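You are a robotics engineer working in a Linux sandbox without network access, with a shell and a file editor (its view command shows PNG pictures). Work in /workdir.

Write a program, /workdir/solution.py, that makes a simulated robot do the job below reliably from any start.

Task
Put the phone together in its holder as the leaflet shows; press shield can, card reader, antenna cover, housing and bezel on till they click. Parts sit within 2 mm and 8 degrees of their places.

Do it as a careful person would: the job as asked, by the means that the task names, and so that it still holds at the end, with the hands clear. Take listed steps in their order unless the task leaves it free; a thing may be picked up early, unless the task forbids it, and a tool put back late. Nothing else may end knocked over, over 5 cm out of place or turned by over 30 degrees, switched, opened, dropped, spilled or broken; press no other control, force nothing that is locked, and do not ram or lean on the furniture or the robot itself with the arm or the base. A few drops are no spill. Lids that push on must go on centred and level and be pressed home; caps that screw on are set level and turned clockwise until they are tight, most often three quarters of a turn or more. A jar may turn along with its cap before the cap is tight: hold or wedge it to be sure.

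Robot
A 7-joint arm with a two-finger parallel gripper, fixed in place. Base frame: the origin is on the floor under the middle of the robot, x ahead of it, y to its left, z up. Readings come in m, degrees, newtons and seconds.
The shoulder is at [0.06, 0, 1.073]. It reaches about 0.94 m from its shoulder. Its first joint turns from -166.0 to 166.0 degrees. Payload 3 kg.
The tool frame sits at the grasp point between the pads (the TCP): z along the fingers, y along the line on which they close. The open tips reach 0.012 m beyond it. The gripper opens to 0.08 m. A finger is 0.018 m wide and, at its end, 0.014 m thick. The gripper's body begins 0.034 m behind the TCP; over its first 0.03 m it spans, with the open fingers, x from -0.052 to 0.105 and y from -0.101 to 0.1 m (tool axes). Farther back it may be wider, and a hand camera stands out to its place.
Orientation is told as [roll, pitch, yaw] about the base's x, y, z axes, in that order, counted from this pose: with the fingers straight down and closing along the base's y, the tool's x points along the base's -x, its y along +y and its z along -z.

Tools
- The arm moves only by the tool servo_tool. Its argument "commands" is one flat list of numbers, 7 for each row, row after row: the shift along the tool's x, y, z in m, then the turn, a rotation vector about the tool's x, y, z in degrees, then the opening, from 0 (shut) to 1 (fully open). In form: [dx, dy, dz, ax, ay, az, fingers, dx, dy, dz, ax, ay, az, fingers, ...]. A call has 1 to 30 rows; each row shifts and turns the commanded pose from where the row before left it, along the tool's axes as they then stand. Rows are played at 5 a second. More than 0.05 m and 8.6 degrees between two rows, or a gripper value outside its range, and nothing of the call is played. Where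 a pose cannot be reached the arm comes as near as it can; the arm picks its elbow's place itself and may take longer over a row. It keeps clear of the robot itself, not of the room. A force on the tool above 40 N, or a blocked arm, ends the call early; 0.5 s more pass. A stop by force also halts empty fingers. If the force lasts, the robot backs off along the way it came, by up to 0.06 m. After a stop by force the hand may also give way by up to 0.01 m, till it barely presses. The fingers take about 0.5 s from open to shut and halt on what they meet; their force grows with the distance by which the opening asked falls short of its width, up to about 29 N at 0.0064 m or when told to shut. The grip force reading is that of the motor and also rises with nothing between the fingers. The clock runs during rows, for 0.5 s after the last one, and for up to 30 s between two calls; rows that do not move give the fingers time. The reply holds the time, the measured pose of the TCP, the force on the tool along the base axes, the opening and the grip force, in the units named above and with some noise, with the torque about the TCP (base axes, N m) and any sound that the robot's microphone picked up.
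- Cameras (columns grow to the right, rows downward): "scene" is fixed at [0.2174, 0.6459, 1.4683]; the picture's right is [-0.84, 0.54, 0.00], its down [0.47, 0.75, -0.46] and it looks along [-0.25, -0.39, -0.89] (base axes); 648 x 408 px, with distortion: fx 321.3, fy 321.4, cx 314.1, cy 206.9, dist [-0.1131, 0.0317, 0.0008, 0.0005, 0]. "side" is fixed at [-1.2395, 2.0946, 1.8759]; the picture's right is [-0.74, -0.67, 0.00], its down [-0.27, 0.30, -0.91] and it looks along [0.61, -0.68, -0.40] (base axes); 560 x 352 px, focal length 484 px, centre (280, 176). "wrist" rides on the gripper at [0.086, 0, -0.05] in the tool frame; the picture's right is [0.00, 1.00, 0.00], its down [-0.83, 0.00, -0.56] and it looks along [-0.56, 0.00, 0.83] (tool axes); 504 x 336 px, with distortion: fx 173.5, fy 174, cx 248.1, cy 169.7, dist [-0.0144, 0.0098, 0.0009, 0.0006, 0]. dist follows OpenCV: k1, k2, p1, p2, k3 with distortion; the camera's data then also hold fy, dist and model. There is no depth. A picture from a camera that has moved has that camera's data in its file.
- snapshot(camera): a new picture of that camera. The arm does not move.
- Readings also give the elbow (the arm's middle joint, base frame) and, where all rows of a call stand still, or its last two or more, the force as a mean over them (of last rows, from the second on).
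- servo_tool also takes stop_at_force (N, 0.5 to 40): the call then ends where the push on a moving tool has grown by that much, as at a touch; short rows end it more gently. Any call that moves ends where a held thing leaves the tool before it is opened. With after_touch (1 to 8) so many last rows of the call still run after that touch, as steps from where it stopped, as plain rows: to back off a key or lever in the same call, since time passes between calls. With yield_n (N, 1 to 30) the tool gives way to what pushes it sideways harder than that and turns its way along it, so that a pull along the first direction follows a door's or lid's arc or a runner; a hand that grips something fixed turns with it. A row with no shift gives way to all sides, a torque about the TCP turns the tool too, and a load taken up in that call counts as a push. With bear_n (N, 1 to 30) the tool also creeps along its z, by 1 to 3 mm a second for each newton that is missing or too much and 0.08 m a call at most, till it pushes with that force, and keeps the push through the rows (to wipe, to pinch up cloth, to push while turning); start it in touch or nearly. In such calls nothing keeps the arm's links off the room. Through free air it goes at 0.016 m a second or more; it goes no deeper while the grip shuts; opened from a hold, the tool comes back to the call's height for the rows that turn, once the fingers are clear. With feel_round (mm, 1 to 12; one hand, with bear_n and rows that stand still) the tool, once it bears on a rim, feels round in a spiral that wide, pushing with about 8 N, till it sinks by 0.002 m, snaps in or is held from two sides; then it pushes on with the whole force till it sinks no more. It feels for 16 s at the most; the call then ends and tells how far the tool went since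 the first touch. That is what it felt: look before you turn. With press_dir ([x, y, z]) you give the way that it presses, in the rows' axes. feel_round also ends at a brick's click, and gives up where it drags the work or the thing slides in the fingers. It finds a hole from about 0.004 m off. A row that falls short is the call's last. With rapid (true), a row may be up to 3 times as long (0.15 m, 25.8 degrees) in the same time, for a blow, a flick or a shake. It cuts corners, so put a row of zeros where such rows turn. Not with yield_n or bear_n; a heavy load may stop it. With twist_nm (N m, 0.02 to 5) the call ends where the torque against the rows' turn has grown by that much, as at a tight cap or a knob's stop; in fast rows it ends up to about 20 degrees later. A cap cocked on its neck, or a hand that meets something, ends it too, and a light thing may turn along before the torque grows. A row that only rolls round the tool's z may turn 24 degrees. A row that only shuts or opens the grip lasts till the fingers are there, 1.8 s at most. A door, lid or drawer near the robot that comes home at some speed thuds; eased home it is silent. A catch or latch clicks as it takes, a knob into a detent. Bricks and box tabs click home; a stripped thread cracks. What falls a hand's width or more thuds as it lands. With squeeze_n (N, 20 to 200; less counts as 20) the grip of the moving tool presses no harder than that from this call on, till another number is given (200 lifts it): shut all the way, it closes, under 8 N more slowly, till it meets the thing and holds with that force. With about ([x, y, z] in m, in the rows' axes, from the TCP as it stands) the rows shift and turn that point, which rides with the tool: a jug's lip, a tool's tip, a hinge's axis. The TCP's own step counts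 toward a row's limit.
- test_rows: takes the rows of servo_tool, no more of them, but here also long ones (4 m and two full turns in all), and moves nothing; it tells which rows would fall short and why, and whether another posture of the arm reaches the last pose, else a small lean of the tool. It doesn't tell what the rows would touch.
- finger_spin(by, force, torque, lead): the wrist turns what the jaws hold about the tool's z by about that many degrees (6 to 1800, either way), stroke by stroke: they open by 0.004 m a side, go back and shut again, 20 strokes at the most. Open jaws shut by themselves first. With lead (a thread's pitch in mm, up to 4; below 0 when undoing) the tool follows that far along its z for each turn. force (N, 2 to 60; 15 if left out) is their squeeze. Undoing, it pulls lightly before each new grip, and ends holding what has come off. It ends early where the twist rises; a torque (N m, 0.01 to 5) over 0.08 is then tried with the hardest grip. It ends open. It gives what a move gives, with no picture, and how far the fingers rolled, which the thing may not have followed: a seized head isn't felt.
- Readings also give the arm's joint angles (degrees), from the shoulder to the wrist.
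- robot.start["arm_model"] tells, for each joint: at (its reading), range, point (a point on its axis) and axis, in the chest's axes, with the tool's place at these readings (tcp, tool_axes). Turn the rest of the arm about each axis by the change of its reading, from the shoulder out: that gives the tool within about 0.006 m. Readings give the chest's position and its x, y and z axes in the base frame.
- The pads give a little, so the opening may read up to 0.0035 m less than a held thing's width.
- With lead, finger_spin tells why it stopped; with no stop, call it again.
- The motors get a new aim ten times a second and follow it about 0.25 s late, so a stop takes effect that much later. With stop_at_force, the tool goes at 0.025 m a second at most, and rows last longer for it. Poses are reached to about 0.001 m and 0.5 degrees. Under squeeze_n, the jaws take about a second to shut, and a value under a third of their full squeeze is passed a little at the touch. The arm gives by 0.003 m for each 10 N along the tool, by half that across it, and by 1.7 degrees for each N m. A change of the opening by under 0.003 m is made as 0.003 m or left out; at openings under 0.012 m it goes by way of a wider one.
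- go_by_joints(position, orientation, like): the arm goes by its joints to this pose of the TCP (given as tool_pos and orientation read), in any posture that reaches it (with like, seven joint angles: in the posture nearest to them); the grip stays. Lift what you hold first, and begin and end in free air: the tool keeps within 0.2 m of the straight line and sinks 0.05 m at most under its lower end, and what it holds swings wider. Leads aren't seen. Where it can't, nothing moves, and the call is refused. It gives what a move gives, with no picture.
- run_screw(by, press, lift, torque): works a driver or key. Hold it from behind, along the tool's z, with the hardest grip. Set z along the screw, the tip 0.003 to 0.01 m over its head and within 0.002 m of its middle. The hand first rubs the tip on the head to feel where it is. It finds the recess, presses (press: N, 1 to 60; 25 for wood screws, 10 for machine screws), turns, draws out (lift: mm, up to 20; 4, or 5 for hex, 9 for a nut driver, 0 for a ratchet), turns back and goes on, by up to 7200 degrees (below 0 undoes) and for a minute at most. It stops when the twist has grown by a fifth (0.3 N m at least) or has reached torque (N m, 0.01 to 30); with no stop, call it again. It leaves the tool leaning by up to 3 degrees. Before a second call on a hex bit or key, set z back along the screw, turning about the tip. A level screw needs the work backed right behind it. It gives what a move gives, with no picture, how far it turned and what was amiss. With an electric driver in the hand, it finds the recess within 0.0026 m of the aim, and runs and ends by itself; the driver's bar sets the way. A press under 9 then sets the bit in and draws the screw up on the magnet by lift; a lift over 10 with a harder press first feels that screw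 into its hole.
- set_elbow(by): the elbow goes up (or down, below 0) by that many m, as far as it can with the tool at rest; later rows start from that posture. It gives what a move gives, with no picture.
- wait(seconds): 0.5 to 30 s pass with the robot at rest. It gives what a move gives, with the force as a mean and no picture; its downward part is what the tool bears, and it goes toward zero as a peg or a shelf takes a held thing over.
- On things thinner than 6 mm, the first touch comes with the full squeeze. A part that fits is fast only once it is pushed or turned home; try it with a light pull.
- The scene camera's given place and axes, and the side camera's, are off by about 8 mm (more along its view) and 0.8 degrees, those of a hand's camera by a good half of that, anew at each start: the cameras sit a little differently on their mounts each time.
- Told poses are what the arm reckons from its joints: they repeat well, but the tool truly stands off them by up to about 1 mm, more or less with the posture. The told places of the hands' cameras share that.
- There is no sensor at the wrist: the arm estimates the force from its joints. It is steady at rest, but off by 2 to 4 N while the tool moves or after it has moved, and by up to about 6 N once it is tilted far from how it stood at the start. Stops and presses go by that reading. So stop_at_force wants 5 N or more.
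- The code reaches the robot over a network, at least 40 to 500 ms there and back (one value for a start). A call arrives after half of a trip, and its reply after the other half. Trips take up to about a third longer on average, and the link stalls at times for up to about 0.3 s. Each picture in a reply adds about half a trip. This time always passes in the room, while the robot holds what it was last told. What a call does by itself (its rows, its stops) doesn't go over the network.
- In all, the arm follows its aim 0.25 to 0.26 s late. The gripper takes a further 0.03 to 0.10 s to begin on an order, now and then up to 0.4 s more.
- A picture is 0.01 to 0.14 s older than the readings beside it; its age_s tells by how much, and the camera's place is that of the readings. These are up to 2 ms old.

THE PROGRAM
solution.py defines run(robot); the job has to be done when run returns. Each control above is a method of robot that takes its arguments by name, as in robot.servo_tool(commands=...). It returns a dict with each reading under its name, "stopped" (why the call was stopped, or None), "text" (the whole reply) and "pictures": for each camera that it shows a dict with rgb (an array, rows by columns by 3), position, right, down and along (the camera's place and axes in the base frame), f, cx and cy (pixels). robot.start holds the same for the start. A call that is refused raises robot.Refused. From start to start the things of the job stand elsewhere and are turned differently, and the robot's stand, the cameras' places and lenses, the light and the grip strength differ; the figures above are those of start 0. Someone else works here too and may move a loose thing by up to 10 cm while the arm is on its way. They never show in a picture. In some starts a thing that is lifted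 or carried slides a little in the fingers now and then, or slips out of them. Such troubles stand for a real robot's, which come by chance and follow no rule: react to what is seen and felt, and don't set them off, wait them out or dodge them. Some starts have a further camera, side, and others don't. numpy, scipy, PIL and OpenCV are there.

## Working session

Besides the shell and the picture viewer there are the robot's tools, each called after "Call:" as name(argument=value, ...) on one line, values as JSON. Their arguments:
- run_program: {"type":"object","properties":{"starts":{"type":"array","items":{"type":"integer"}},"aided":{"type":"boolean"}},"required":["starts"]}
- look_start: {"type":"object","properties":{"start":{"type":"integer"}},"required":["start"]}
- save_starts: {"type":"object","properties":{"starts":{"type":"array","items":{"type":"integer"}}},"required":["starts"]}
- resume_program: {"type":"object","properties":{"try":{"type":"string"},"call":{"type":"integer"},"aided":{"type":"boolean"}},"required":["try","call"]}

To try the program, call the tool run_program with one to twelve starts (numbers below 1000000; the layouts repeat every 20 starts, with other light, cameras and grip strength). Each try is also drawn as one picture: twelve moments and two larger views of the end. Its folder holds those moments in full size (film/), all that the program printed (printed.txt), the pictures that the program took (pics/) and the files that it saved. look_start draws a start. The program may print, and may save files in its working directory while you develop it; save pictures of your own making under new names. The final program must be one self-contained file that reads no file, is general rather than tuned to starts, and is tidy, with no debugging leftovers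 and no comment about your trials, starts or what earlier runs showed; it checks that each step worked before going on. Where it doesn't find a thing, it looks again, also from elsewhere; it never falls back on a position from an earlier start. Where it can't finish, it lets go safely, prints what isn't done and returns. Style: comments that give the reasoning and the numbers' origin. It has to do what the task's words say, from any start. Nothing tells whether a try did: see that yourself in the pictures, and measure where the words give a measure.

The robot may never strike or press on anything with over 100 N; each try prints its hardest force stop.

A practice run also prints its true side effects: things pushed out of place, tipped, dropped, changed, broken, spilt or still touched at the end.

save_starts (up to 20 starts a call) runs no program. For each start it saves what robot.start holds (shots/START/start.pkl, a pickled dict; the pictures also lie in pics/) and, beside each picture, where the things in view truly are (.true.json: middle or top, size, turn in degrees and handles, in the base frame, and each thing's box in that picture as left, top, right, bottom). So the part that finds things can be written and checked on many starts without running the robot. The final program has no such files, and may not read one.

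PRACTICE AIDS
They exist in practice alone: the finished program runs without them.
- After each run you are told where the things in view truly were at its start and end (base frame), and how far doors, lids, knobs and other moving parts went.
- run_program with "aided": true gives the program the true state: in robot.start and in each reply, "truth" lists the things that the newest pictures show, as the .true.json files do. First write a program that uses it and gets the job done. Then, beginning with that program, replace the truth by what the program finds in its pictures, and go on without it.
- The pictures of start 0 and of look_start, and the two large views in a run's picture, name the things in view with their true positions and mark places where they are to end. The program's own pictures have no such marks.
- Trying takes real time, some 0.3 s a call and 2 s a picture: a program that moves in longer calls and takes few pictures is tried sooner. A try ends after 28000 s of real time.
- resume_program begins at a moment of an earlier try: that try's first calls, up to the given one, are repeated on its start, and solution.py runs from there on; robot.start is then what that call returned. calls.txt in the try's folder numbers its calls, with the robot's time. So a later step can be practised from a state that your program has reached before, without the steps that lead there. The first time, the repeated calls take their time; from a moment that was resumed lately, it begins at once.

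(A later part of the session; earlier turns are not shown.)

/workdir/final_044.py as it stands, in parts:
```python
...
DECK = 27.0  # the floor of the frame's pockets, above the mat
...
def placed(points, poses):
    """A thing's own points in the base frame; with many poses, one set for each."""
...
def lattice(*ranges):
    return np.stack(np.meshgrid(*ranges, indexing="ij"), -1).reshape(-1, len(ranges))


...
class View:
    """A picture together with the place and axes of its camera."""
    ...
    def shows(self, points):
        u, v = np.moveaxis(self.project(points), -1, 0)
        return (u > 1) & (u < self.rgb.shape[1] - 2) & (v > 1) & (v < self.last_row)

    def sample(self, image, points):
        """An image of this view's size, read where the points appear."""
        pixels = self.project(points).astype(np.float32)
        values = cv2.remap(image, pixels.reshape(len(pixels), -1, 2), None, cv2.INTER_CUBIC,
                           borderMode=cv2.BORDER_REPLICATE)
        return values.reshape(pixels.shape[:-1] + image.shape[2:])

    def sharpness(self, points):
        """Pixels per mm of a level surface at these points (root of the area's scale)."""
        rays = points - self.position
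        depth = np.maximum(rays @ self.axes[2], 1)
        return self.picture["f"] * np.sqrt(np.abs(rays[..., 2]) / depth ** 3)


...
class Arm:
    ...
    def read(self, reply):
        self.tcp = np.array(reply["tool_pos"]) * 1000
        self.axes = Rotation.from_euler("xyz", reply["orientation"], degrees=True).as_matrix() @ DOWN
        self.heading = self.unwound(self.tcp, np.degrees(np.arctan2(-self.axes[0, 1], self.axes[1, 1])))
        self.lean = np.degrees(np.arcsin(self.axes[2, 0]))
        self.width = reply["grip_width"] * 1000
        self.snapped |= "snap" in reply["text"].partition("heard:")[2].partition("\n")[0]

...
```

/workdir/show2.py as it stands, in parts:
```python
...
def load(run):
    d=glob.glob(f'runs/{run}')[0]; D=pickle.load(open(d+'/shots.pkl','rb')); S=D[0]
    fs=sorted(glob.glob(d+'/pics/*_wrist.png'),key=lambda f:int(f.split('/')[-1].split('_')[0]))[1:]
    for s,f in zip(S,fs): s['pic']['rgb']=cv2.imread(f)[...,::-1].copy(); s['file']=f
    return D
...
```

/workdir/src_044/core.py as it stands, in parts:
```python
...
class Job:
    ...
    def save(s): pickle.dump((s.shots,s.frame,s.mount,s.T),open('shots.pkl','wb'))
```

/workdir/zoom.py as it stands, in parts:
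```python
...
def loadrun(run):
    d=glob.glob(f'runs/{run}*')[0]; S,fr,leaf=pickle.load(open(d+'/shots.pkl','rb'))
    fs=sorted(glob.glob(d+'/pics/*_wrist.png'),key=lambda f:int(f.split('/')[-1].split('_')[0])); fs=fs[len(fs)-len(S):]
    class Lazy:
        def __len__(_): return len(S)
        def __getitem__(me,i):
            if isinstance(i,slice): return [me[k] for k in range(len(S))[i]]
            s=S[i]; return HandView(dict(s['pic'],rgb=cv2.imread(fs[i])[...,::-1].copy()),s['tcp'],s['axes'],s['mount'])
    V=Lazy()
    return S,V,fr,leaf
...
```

Call:
run_program(starts=[500,501,502,503,504,505,506,507,508,509,510,511], aided=false)

```text
start 500: the program ran to its end; ended at 1257 s after 593 calls; force stops 1, the hardest at 40 N; side effects: none; picture: runs/044_start500/film.png
truly, at the start (base frame, m): main camera middle [0.486, 0.492, 0.751], turned 83.0 degrees; small camera middle [0.343, 0.636, 0.751], turned 165.0 degrees; earpiece middle [0.364, 0.313, 0.75], turned -15.0 degrees; loudspeaker middle [0.414, 0.414, 0.75], turned 158.0 degrees; charging port middle [0.419, 0.547, 0.749], turned 136.0 degrees; haptic motor middle [0.426, 0.482, 0.75], turned -36.0 degrees; main board middle [0.13, 0.536, 0.75], turned 69.0 degrees; pouch battery middle [0.293, 0.619, 0.751], turned -45.0 degrees; shield can middle [0.523, 0.449, 0.749], turned -113.0 degrees; card reader middle [0.297, 0.376, 0.749], turned -121.0 degrees; antenna cover middle [0.199, 0.48, 0.749], turned -57.0 degrees; back housing middle [0.191, 0.636, 0.754], turned -45.0 degrees; camera bezel middle [0.399, 0.356, 0.75], turned 84.0 degrees; phone frame middle [0.322, 0.506, 0.774], turned -45.0 degrees; work tray middle [0.322, 0.506, 0.756], turned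 -45.0 degrees
truly, at the end (base frame, m): main board middle [0.344, 0.529, 0.777], turned -45.0 degrees; pouch battery middle [0.316, 0.5, 0.778], turned -45.0 degrees; back housing middle [0.322, 0.506, 0.779], turned -45.0 degrees; camera bezel middle [0.353, 0.55, 0.787], turned -45.0 degrees; phone frame middle [0.322, 0.506, 0.774], turned -45.0 degrees; work tray middle [0.322, 0.506, 0.756], turned -45.0 degrees; phone leaflet middle [0.456, 0.746, 0.873], turned -38.0 degrees
shield can: the fingers are empty

start 501: the program ran to its end; ended at 1080 s after 541 calls; force stops 0; side effects: none; picture: runs/044_start501/film.png
truly, at the start (base frame, m): main camera middle [0.429, 0.52, 0.751], turned -125.0 degrees; small camera middle [0.361, 0.528, 0.751], turned 106.0 degrees; earpiece middle [0.402, 0.484, 0.75], turned 92.0 degrees; loudspeaker middle [0.203, 0.482, 0.75], turned -54.0 degrees; charging port middle [0.398, 0.593, 0.749], turned 81.0 degrees; haptic motor middle [0.346, 0.564, 0.75], turned 30.0 degrees; main board middle [0.151, 0.525, 0.75], turned 140.0 degrees; pouch battery middle [0.23, 0.694, 0.751], turned -9.0 degrees; shield can middle [0.291, 0.395, 0.749], turned -16.0 degrees; card reader middle [0.302, 0.483, 0.749], turned 48.0 degrees; antenna cover middle [0.129, 0.597, 0.749], turned -45.0 degrees; back housing middle [0.12, 0.707, 0.754], turned -45.0 degrees; camera bezel middle [0.364, 0.435, 0.75], turned -91.0 degrees; phone frame middle [0.251, 0.576, 0.774], turned -45.0 degrees; work tray middle [0.251, 0.576, 0.756], turned -45.0 degrees
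truly, at the end (base frame, m): pouch battery middle [0.245, 0.57, 0.778], turned -45.0 degrees; back housing middle [0.251, 0.577, 0.779], turned -45.0 degrees; camera bezel middle [0.282, 0.62, 0.787], turned -45.0 degrees; phone frame middle [0.251, 0.577, 0.774], turned -45.0 degrees; work tray middle [0.251, 0.576, 0.756], turned -45.0 degrees; phone leaflet middle [0.539, 0.719, 0.873], turned -34.0 degrees

start 502: the program ran to its end; ended at 1608 s after 801 calls; force stops 0; side effects: none; picture: runs/044_start502/film.png
truly, at the start (base frame, m): main camera middle [0.64, 0.084, 0.751], turned 59.0 degrees; small camera middle [0.646, 0.223, 0.751], turned 108.0 degrees; earpiece middle [0.427, 0.033, 0.75], turned -98.0 degrees; loudspeaker middle [0.435, 0.075, 0.75], turned -139.0 degrees; charging port middle [0.596, 0.113, 0.749], turned 25.0 degrees; haptic motor middle [0.418, 0.122, 0.75], turned -176.0 degrees; main board middle [0.61, 0.357, 0.75], turned -20.0 degrees; pouch battery middle [0.592, 0.263, 0.751], turned 8.0 degrees; shield can middle [0.638, 0.18, 0.749], turned -179.0 degrees; card reader middle [0.553, 0.091, 0.749], turned -172.0 degrees; antenna cover middle [0.519, 0.292, 0.749], turned -153.0 degrees; back housing middle [0.501, 0.363, 0.754], turned 94.0 degrees; camera bezel middle [0.653, 0.036, 0.75], turned -169.0 degrees; phone frame middle [0.535, 0.18, 0.774], turned -90.0 degrees; work tray middle [0.535, 0.18, 0.756], turned -90.0 degrees; phone leaflet middle [0.811, 0.121, 0.873], turned -91.0 degrees
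truly, at the end (base frame, m): pouch battery middle [0.526, 0.181, 0.778], turned -90.0 degrees; back housing middle [0.535, 0.181, 0.779], turned -90.0 degrees; camera bezel middle [0.588, 0.189, 0.787], turned -90.0 degrees; phone frame middle [0.535, 0.181, 0.774], turned -90.0 degrees; work tray middle [0.535, 0.18, 0.756], turned -90.0 degrees; phone leaflet middle [0.811, 0.121, 0.873], turned -91.0 degrees

start 503: the program ran to its end; ended at 1202 s after 592 calls; force stops 1, the hardest at 40 N; side effects: none; picture: runs/044_start503/film.png
truly, at the start (base frame, m): main camera middle [0.646, -0.065, 0.751], turned 127.0 degrees; small camera middle [0.571, -0.016, 0.751], turned -141.0 degrees; earpiece middle [0.654, 0.083, 0.75], turned -90.0 degrees; loudspeaker middle [0.432, 0.019, 0.75], turned -58.0 degrees; charging port middle [0.542, -0.113, 0.749], turned 88.0 degrees; haptic motor middle [0.64, 0.197, 0.75], turned 14.0 degrees; main board middle [0.509, 0.157, 0.75], turned -54.0 degrees; pouch battery middle [0.595, 0.181, 0.751], turned -90.0 degrees; shield can middle [0.519, 0.013, 0.749], turned 70.0 degrees; card reader middle [0.434, -0.111, 0.749], turned 43.0 degrees; antenna cover middle [0.463, 0.181, 0.749], turned -90.0 degrees; back housing middle [0.535, 0.265, 0.754], turned -90.0 degrees; camera bezel middle [0.447, -0.036, 0.75], turned 77.0 degrees; phone frame middle [0.535, 0.08, 0.774], turned -90.0 degrees; work tray middle [0.535, 0.08, 0.756], turned -90.0 degrees
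truly, at the end (base frame, m): pouch battery middle [0.526, 0.08, 0.778], turned -91.0 degrees; back housing middle [0.535, 0.08, 0.779], turned -90.0 degrees; camera bezel middle [0.588, 0.089, 0.787], turned -90.0 degrees; phone frame middle [0.535, 0.08, 0.774], turned -90.0 degrees; work tray middle [0.535, 0.08, 0.756], turned -90.0 degrees; phone leaflet middle [0.818, -0.046, 0.873], turned -80.0 degrees
card reader: the fingers are empty

start 504: the program ran to its end; ended at 1020 s after 563 calls; force stops 0; side effects: none; picture: runs/044_start504/film.png
truly, at the start (base frame, m): main camera middle [0.421, 0.401, 0.751], turned -43.0 degrees; small camera middle [0.496, 0.629, 0.751], turned 108.0 degrees; earpiece middle [0.6, 0.464, 0.75], turned -51.0 degrees; loudspeaker middle [0.561, 0.567, 0.75], turned -141.0 degrees; charging port middle [0.549, 0.507, 0.749], turned -135.0 degrees; haptic motor middle [0.57, 0.448, 0.75], turned -78.0 degrees; main board middle [0.316, 0.521, 0.75], turned 34.0 degrees; pouch battery middle [0.427, 0.591, 0.751], turned 134.0 degrees; shield can middle [0.499, 0.433, 0.749], turned -72.0 degrees; card reader middle [0.532, 0.332, 0.749], turned -60.0 degrees; antenna cover middle [0.26, 0.555, 0.749], turned -150.0 degrees; back housing middle [0.332, 0.636, 0.754], turned -45.0 degrees; camera bezel middle [0.589, 0.535, 0.75], turned -103.0 degrees
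truly, at the end (base frame, m): pouch battery middle [0.457, 0.5, 0.778], turned -45.0 degrees; back housing middle [0.463, 0.506, 0.779], turned -45.0 degrees; camera bezel middle [0.494, 0.55, 0.787], turned -45.0 degrees; phone frame middle [0.463, 0.506, 0.774], turned -45.0 degrees; work tray middle [0.463, 0.506, 0.756], turned -45.0 degrees; phone leaflet middle [0.692, 0.722, 0.873], turned -47.0 degrees

start 505: the program ran to its end; ended at 1122 s after 595 calls; force stops 1, the hardest at 40 N; side effects: none; picture: runs/044_start505/film.png
truly, at the start (base frame, m): main camera middle [0.453, 0.527, 0.751], turned -128.0 degrees; small camera middle [0.507, 0.469, 0.751], turned 39.0 degrees; earpiece middle [0.556, 0.567, 0.75], turned 27.0 degrees; loudspeaker middle [0.501, 0.536, 0.75], turned 90.0 degrees; charging port middle [0.388, 0.48, 0.749], turned -151.0 degrees; haptic motor middle [0.425, 0.487, 0.75], turned 27.0 degrees; main board middle [0.288, 0.664, 0.75], turned -144.0 degrees; pouch battery middle [0.328, 0.725, 0.751], turned -45.0 degrees; shield can middle [0.359, 0.511, 0.749], turned -121.0 degrees; card reader middle [0.442, 0.666, 0.749], turned 132.0 degrees; antenna cover middle [0.158, 0.654, 0.749], turned -156.0 degrees; back housing middle [0.226, 0.742, 0.754], turned -45.0 degrees; camera bezel middle [0.435, 0.441, 0.75], turned 59.0 degrees; phone frame middle [0.357, 0.612, 0.774], turned -45.0 degrees; work tray middle [0.357, 0.612, 0.756], turned -45.0 degrees
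truly, at the end (base frame, m): back housing middle [0.357, 0.612, 0.779], turned -45.0 degrees; camera bezel middle [0.388, 0.656, 0.787], turned -45.0 degrees; phone frame middle [0.357, 0.612, 0.774], turned -45.0 degrees; work tray middle [0.357, 0.612, 0.756], turned -45.0 degrees; phone leaflet middle [0.465, 0.876, 0.873], turned -50.0 degrees
main board: stopped in row 14: the held thing left the tool; the commanded pose is now the measured one

start 506: the program ran to its end; ended at 1184 s after 572 calls; force stops 3, the hardest at 40 N; side effects: none; picture: runs/044_start506/film.png
truly, at the start (base frame, m): main camera middle [0.309, 0.815, 0.751], turned 119.0 degrees; small camera middle [0.278, 0.838, 0.751], turned 142.0 degrees; earpiece middle [0.449, 0.554, 0.75], turned -129.0 degrees; loudspeaker middle [0.41, 0.506, 0.75], turned -68.0 degrees; charging port middle [0.349, 0.548, 0.749], turned -127.0 degrees; haptic motor middle [0.491, 0.535, 0.75], turned 62.0 degrees; main board middle [0.249, 0.686, 0.75], turned 21.0 degrees; pouch battery middle [0.293, 0.761, 0.751], turned -45.0 degrees; shield can middle [0.288, 0.529, 0.749], turned -45.0 degrees; card reader middle [0.376, 0.453, 0.749], turned -64.0 degrees; antenna cover middle [0.206, 0.636, 0.749], turned -92.0 degrees; back housing middle [0.128, 0.713, 0.754], turned -14.0 degrees; camera bezel middle [0.521, 0.613, 0.75], turned 130.0 degrees
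truly, at the end (base frame, m): main board middle [0.344, 0.67, 0.777], turned -45.0 degrees; pouch battery middle [0.316, 0.642, 0.778], turned -45.0 degrees; antenna cover middle [0.288, 0.613, 0.782], turned 135.0 degrees; back housing middle [0.322, 0.648, 0.779], turned -45.0 degrees; camera bezel middle [0.352, 0.691, 0.787], turned -45.0 degrees; phone frame middle [0.322, 0.648, 0.774], turned -45.0 degrees; work tray middle [0.322, 0.647, 0.756], turned -45.0 degrees; phone leaflet middle [0.541, 0.843, 0.873], turned -36.0 degrees

start 507: the program ran to its end; ended at 1249 s after 571 calls; force stops 2, the hardest at 40 N; side effects: none; picture: runs/044_start507/film.png
truly, at the start (base frame, m): main camera middle [0.481, 0.464, 0.751], turned -8.0 degrees; small camera middle [0.361, 0.511, 0.751], turned -116.0 degrees; earpiece middle [0.281, 0.594, 0.75], turned 47.0 degrees; loudspeaker middle [0.594, 0.587, 0.75], turned -125.0 degrees; charging port middle [0.632, 0.566, 0.749], turned -13.0 degrees; haptic motor middle [0.527, 0.628, 0.75], turned -155.0 degrees; main board middle [0.346, 0.672, 0.75], turned -45.0 degrees; pouch battery middle [0.388, 0.713, 0.751], turned 149.0 degrees; shield can middle [0.458, 0.54, 0.749], turned -114.0 degrees; card reader middle [0.559, 0.547, 0.749], turned -23.0 degrees; antenna cover middle [0.322, 0.558, 0.749], turned 151.0 degrees; back housing middle [0.297, 0.742, 0.754], turned -45.0 degrees; camera bezel middle [0.568, 0.466, 0.75], turned 57.0 degrees
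truly, at the end (base frame, m): pouch battery middle [0.421, 0.606, 0.778], turned -45.0 degrees; back housing middle [0.428, 0.612, 0.779], turned -45.0 degrees; camera bezel middle [0.459, 0.656, 0.787], turned -45.0 degrees; phone frame middle [0.428, 0.612, 0.774], turned -45.0 degrees; work tray middle [0.428, 0.612, 0.756], turned -45.0 degrees; phone leaflet middle [0.664, 0.782, 0.873], turned -33.0 degrees

start 508: the program ran to its end; ended at 911 s after 462 calls; force stops 1, the hardest at 40 N; side effects: none; picture: runs/044_start508/film.png
truly, at the start (base frame, m): main camera middle [0.587, 0.426, 0.751], turned 122.0 degrees; small camera middle [0.485, 0.389, 0.751], turned -84.0 degrees; earpiece middle [0.554, 0.431, 0.75], turned 50.0 degrees; loudspeaker middle [0.435, 0.37, 0.75], turned 28.0 degrees; charging port middle [0.407, 0.409, 0.749], turned -137.0 degrees; haptic motor middle [0.631, 0.494, 0.75], turned 176.0 degrees; main board middle [0.381, 0.566, 0.75], turned -45.0 degrees; pouch battery middle [0.434, 0.619, 0.751], turned -45.0 degrees; shield can middle [0.552, 0.297, 0.749], turned -66.0 degrees; card reader middle [0.535, 0.399, 0.749], turned -33.0 degrees; antenna cover middle [0.349, 0.462, 0.749], turned 175.0 degrees; back housing middle [0.332, 0.636, 0.754], turned -45.0 degrees; camera bezel middle [0.576, 0.368, 0.75], turned -160.0 degrees; phone frame middle [0.463, 0.506, 0.774], turned -45.0 degrees; work tray middle [0.463, 0.506, 0.756], turned -45.0 degrees
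truly, at the end (base frame, m): pouch battery middle [0.457, 0.5, 0.778], turned -45.0 degrees; back housing middle [0.463, 0.506, 0.779], turned -45.0 degrees; camera bezel middle [0.494, 0.55, 0.787], turned -45.0 degrees; phone frame middle [0.463, 0.506, 0.774], turned -45.0 degrees; work tray middle [0.463, 0.506, 0.756], turned -45.0 degrees; phone leaflet middle [0.658, 0.727, 0.873], turned -34.0 degrees

start 509: the program ran to its end; ended at 1385 s after 636 calls; force stops 1, the hardest at 40 N; side effects: none; picture: runs/044_start509/film.png
truly, at the start (base frame, m): main camera middle [0.395, 0.665, 0.751], turned 86.0 degrees; small camera middle [0.46, 0.569, 0.751], turned 61.0 degrees; earpiece middle [0.368, 0.703, 0.749], turned -165.0 degrees; loudspeaker middle [0.388, 0.433, 0.75], turned -135.0 degrees; charging port middle [0.447, 0.505, 0.749], turned -34.0 degrees; haptic motor middle [0.354, 0.597, 0.75], turned 74.0 degrees; main board middle [0.199, 0.544, 0.75], turned -72.0 degrees; pouch battery middle [0.234, 0.779, 0.751], turned -119.0 degrees; shield can middle [0.41, 0.624, 0.749], turned -168.0 degrees; card reader middle [0.289, 0.729, 0.749], turned 153.0 degrees; antenna cover middle [0.151, 0.593, 0.749], turned -12.0 degrees; back housing middle [0.127, 0.706, 0.754], turned -47.0 degrees; camera bezel middle [0.33, 0.403, 0.75], turned 12.0 degrees
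truly, at the end (base frame, m): pouch battery middle [0.28, 0.606, 0.778], turned -45.0 degrees; back housing middle [0.286, 0.612, 0.779], turned -45.0 degrees; camera bezel middle [0.317, 0.656, 0.787], turned -45.0 degrees; phone frame middle [0.286, 0.612, 0.774], turned -45.0 degrees; work tray middle [0.286, 0.612, 0.756], turned -45.0 degrees; phone leaflet middle [0.502, 0.759, 0.873], turned -48.0 degrees

start 510: the program ran to its end; ended at 1140 s after 528 calls; force stops 0; side effects: none; picture: runs/044_start510/film.png
truly, at the start (base frame, m): main camera middle [0.47, 0.443, 0.751], turned 161.0 degrees; small camera middle [0.429, 0.414, 0.751], turned -145.0 degrees; earpiece middle [0.45, 0.349, 0.75], turned -142.0 degrees; loudspeaker middle [0.464, 0.298, 0.75], turned 63.0 degrees; charging port middle [0.327, 0.583, 0.749], turned 142.0 degrees; haptic motor middle [0.434, 0.479, 0.75], turned 179.0 degrees; main board middle [0.24, 0.496, 0.75], turned -45.0 degrees; pouch battery middle [0.293, 0.549, 0.751], turned -45.0 degrees; shield can middle [0.404, 0.371, 0.749], turned -9.0 degrees; card reader middle [0.493, 0.409, 0.749], turned -118.0 degrees; antenna cover middle [0.197, 0.436, 0.749], turned -78.0 degrees; back housing middle [0.191, 0.566, 0.754], turned -45.0 degrees; camera bezel middle [0.387, 0.301, 0.75], turned 56.0 degrees; phone frame middle [0.322, 0.435, 0.774], turned -45.0 degrees; work tray middle [0.322, 0.435, 0.756], turned -45.0 degrees
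truly, at the end (base frame, m): main camera middle [0.348, 0.483, 0.778], turned -45.0 degrees; earpiece middle [0.37, 0.461, 0.777], turned -45.0 degrees; loudspeaker middle [0.278, 0.411, 0.777], turned 135.0 degrees; charging port middle [0.291, 0.398, 0.776], turned -45.0 degrees; main board middle [0.344, 0.457, 0.777], turned -45.0 degrees; pouch battery middle [0.316, 0.428, 0.778], turned -45.0 degrees; shield can middle [0.337, 0.464, 0.78], turned -45.0 degrees; card reader middle [0.355, 0.447, 0.78], turned 135.0 degrees; antenna cover middle [0.288, 0.401, 0.782], turned 136.0 degrees; back housing middle [0.322, 0.435, 0.779], turned -45.0 degrees; camera bezel middle [0.353, 0.479, 0.787], turned -45.0 degrees; phone frame middle [0.322, 0.435, 0.774], turned -45.0 degrees; work tray middle [0.322, 0.435, 0.756], turned -45.0 degrees; phone leaflet middle [0.5, 0.642, 0.873], turned -53.0 degrees

start 511: the program ran to its end; ended at 1081 s after 601 calls; force stops 0; side effects: none; picture: runs/044_start511/film.png
truly, at the start (base frame, m): main camera middle [0.59, 0.455, 0.751], turned -111.0 degrees; small camera middle [0.672, 0.521, 0.751], turned -62.0 degrees; earpiece middle [0.527, 0.426, 0.75], turned -103.0 degrees; loudspeaker middle [0.569, 0.407, 0.75], turned -139.0 degrees; charging port middle [0.556, 0.466, 0.749], turned 128.0 degrees; haptic motor middle [0.677, 0.485, 0.75], turned 47.0 degrees; main board middle [0.303, 0.592, 0.75], turned 98.0 degrees; pouch battery middle [0.472, 0.643, 0.751], turned 132.0 degrees; shield can middle [0.522, 0.354, 0.749], turned 13.0 degrees; card reader middle [0.614, 0.578, 0.749], turned 89.0 degrees; antenna cover middle [0.427, 0.581, 0.749], turned 103.0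 degrees; back housing middle [0.368, 0.672, 0.754], turned -45.0 degrees; camera bezel middle [0.65, 0.418, 0.75], turned -114.0 degrees; phone frame middle [0.499, 0.541, 0.774], turned -45.0 degrees; work tray middle [0.499, 0.541, 0.756], turned -45.0 degrees
truly, at the end (base frame, m): back housing middle [0.499, 0.541, 0.779], turned -45.0 degrees; camera bezel middle [0.53, 0.585, 0.787], turned -45.0 degrees; phone frame middle [0.499, 0.541, 0.774], turned -45.0 degrees; work tray middle [0.499, 0.541, 0.756], turned -45.0 degrees; phone leaflet middle [0.774, 0.674, 0.873], turned -37.0 degrees
```

```bash
cd /workdir; ls runs/044_start500 runs/044_start500/film; ls runs/044_start500/pics | tail -5; for d in runs/044_*; do echo "$d snaps=$(grep -ci snap\\b $d/calls.txt) pics=$(ls $d/pics/*wrist.png | wc -l): $(cat $d/printed.txt | tr '\n' ';' | cut -c1-200)"; done; tail -12 runs/044_start500/calls.txt | cut -c1-220
```

```text
runs/044_start500:
calls.txt
film
film.png
pics
printed.txt
solution.py

runs/044_start500/film:
00_0s.png
01_67s.png
02_95s.png
03_166s.png
04_237s.png
05_295s.png
06_408s.png
07_517s.png
08_715s.png
09_983s.png
10_1090s.png
11_1257s.png
621_wrist.png
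623_wrist.json
623_wrist.png
630_wrist.json
630_wrist.png
runs/044_start500 snaps=0 pics=85: shield can: the fingers are empty;
runs/044_start501 snaps=0 pics=70: 
runs/044_start502 snaps=0 pics=111: 
runs/044_start503 snaps=0 pics=90: card reader: the fingers are empty;
runs/044_start504 snaps=0 pics=76: 
runs/044_start505 snaps=0 pics=87: main board: stopped in row 14: the held thing left the tool; the commanded pose is now the measured one;
runs/044_start506 snaps=0 pics=74: 
runs/044_start507 snaps=0 pics=73: 
runs/044_start508 snaps=0 pics=61: 
runs/044_start509 snaps=0 pics=95: 
runs/044_start510 snaps=0 pics=70: 
runs/044_start511 snaps=0 pics=89: 
582 1238.3 s servo_tool
583 1239.9 s servo_tool
584 1241.6 s servo_tool
585 1243.3 s servo_tool
586 1244.9 s servo_tool
587 1246.5 s servo_tool
588 1248.2 s servo_tool
589 1249.8 s servo_tool
590 1251.5 s servo_tool
591 1253.6 s servo_tool
592 1254.9 s servo_tool
593 1256.7 s servo_tool
```

View /workdir/runs/044_start505/film.png

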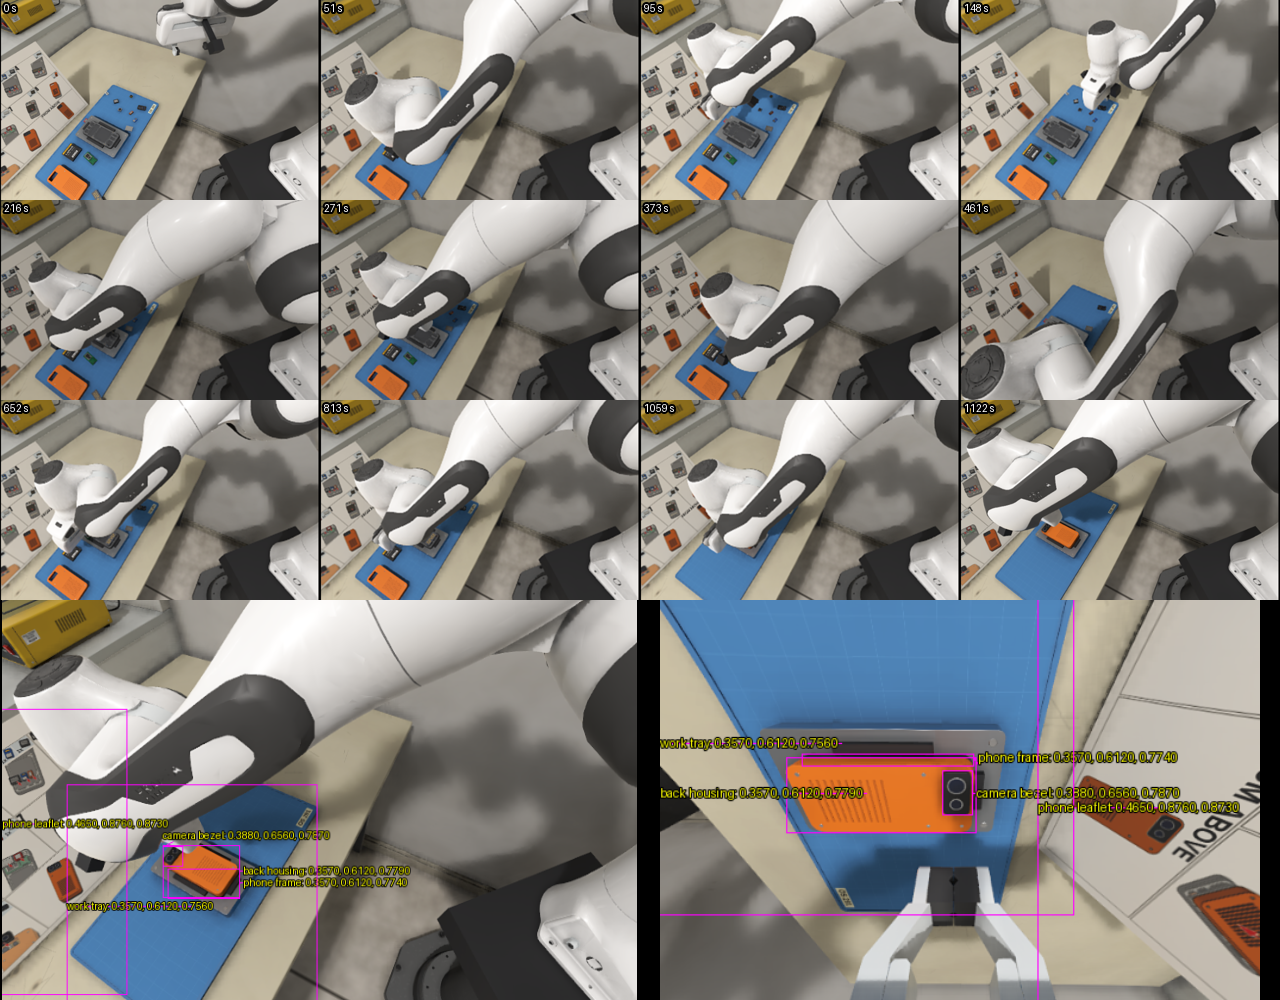

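```bash
cd /workdir && cat > inner.py <<'E'
import sys,glob,json,numpy as np,cv2
from PIL import Image
src=open('final_044.py').read(); exec(src)
frames=json.loads(sys.argv[2]); tiles=[]
for s,(x,y,yaw) in frames.items():
    d=f'runs/{sys.argv[1]}_start{s}'; fr=np.array([x,y,747,yaw],float)
    pts=placed(lattice(np.arange(72,-72,-.3),np.arange(-36,36,.3),[DECK+5])[:,[1,0,2]].reshape(480,240,3),fr)
    cand=[]
    for f in sorted(glob.glob(d+'/pics/*_wrist.png'),key=lambda f:int(f.split('/')[-1].split('_')[0]))[-12:]:
        p=json.load(open(f[:-3]+'json')); p['rgb']=np.array(Image.open(f).convert('RGB')); v=View(p); v.last_row=270
        im=v.sample(v.rgb,pts); orange=(im[...,0]>1.6*im[...,2]+10).mean()
        if orange<.1: cand.append((v.shows(pts[20:-20,20:-20]).mean(),v.sharpness(pts[240,120]),f,im))
    good=[c for c in cand if c[0]>.97 and c[1]>.9] or [max(cand,key=lambda c:c[0]*c[1])]
    c=good[-1]; im=np.uint8((c[3]*1.25).clip(0,255)).copy(); cv2.putText(im,s+' '+c[2].split('/')[-1][:4],(3,14),0,.5,(255,255,0),1); tiles.append(im)
while len(tiles)%6: tiles.append(tiles[0]*0)
Image.fromarray(np.vstack([np.hstack(tiles[i:i+6]) for i in range(0,len(tiles),6)])).save('v/inner.png')
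E
python inner.py 044 '{"500":[322,506,-45],"501":[251,577,-45],"502":[535,181,-90],"503":[535,80,-90],"504":[463,506,-45],"505":[357,612,-45],"506":[322,648,-45],"507":[428,612,-45],"508":[463,506,-45],"509":[286,612,-45],"510":[322,435,-45],"511":[499,541,-45]}'
```

```text
(no output)
```

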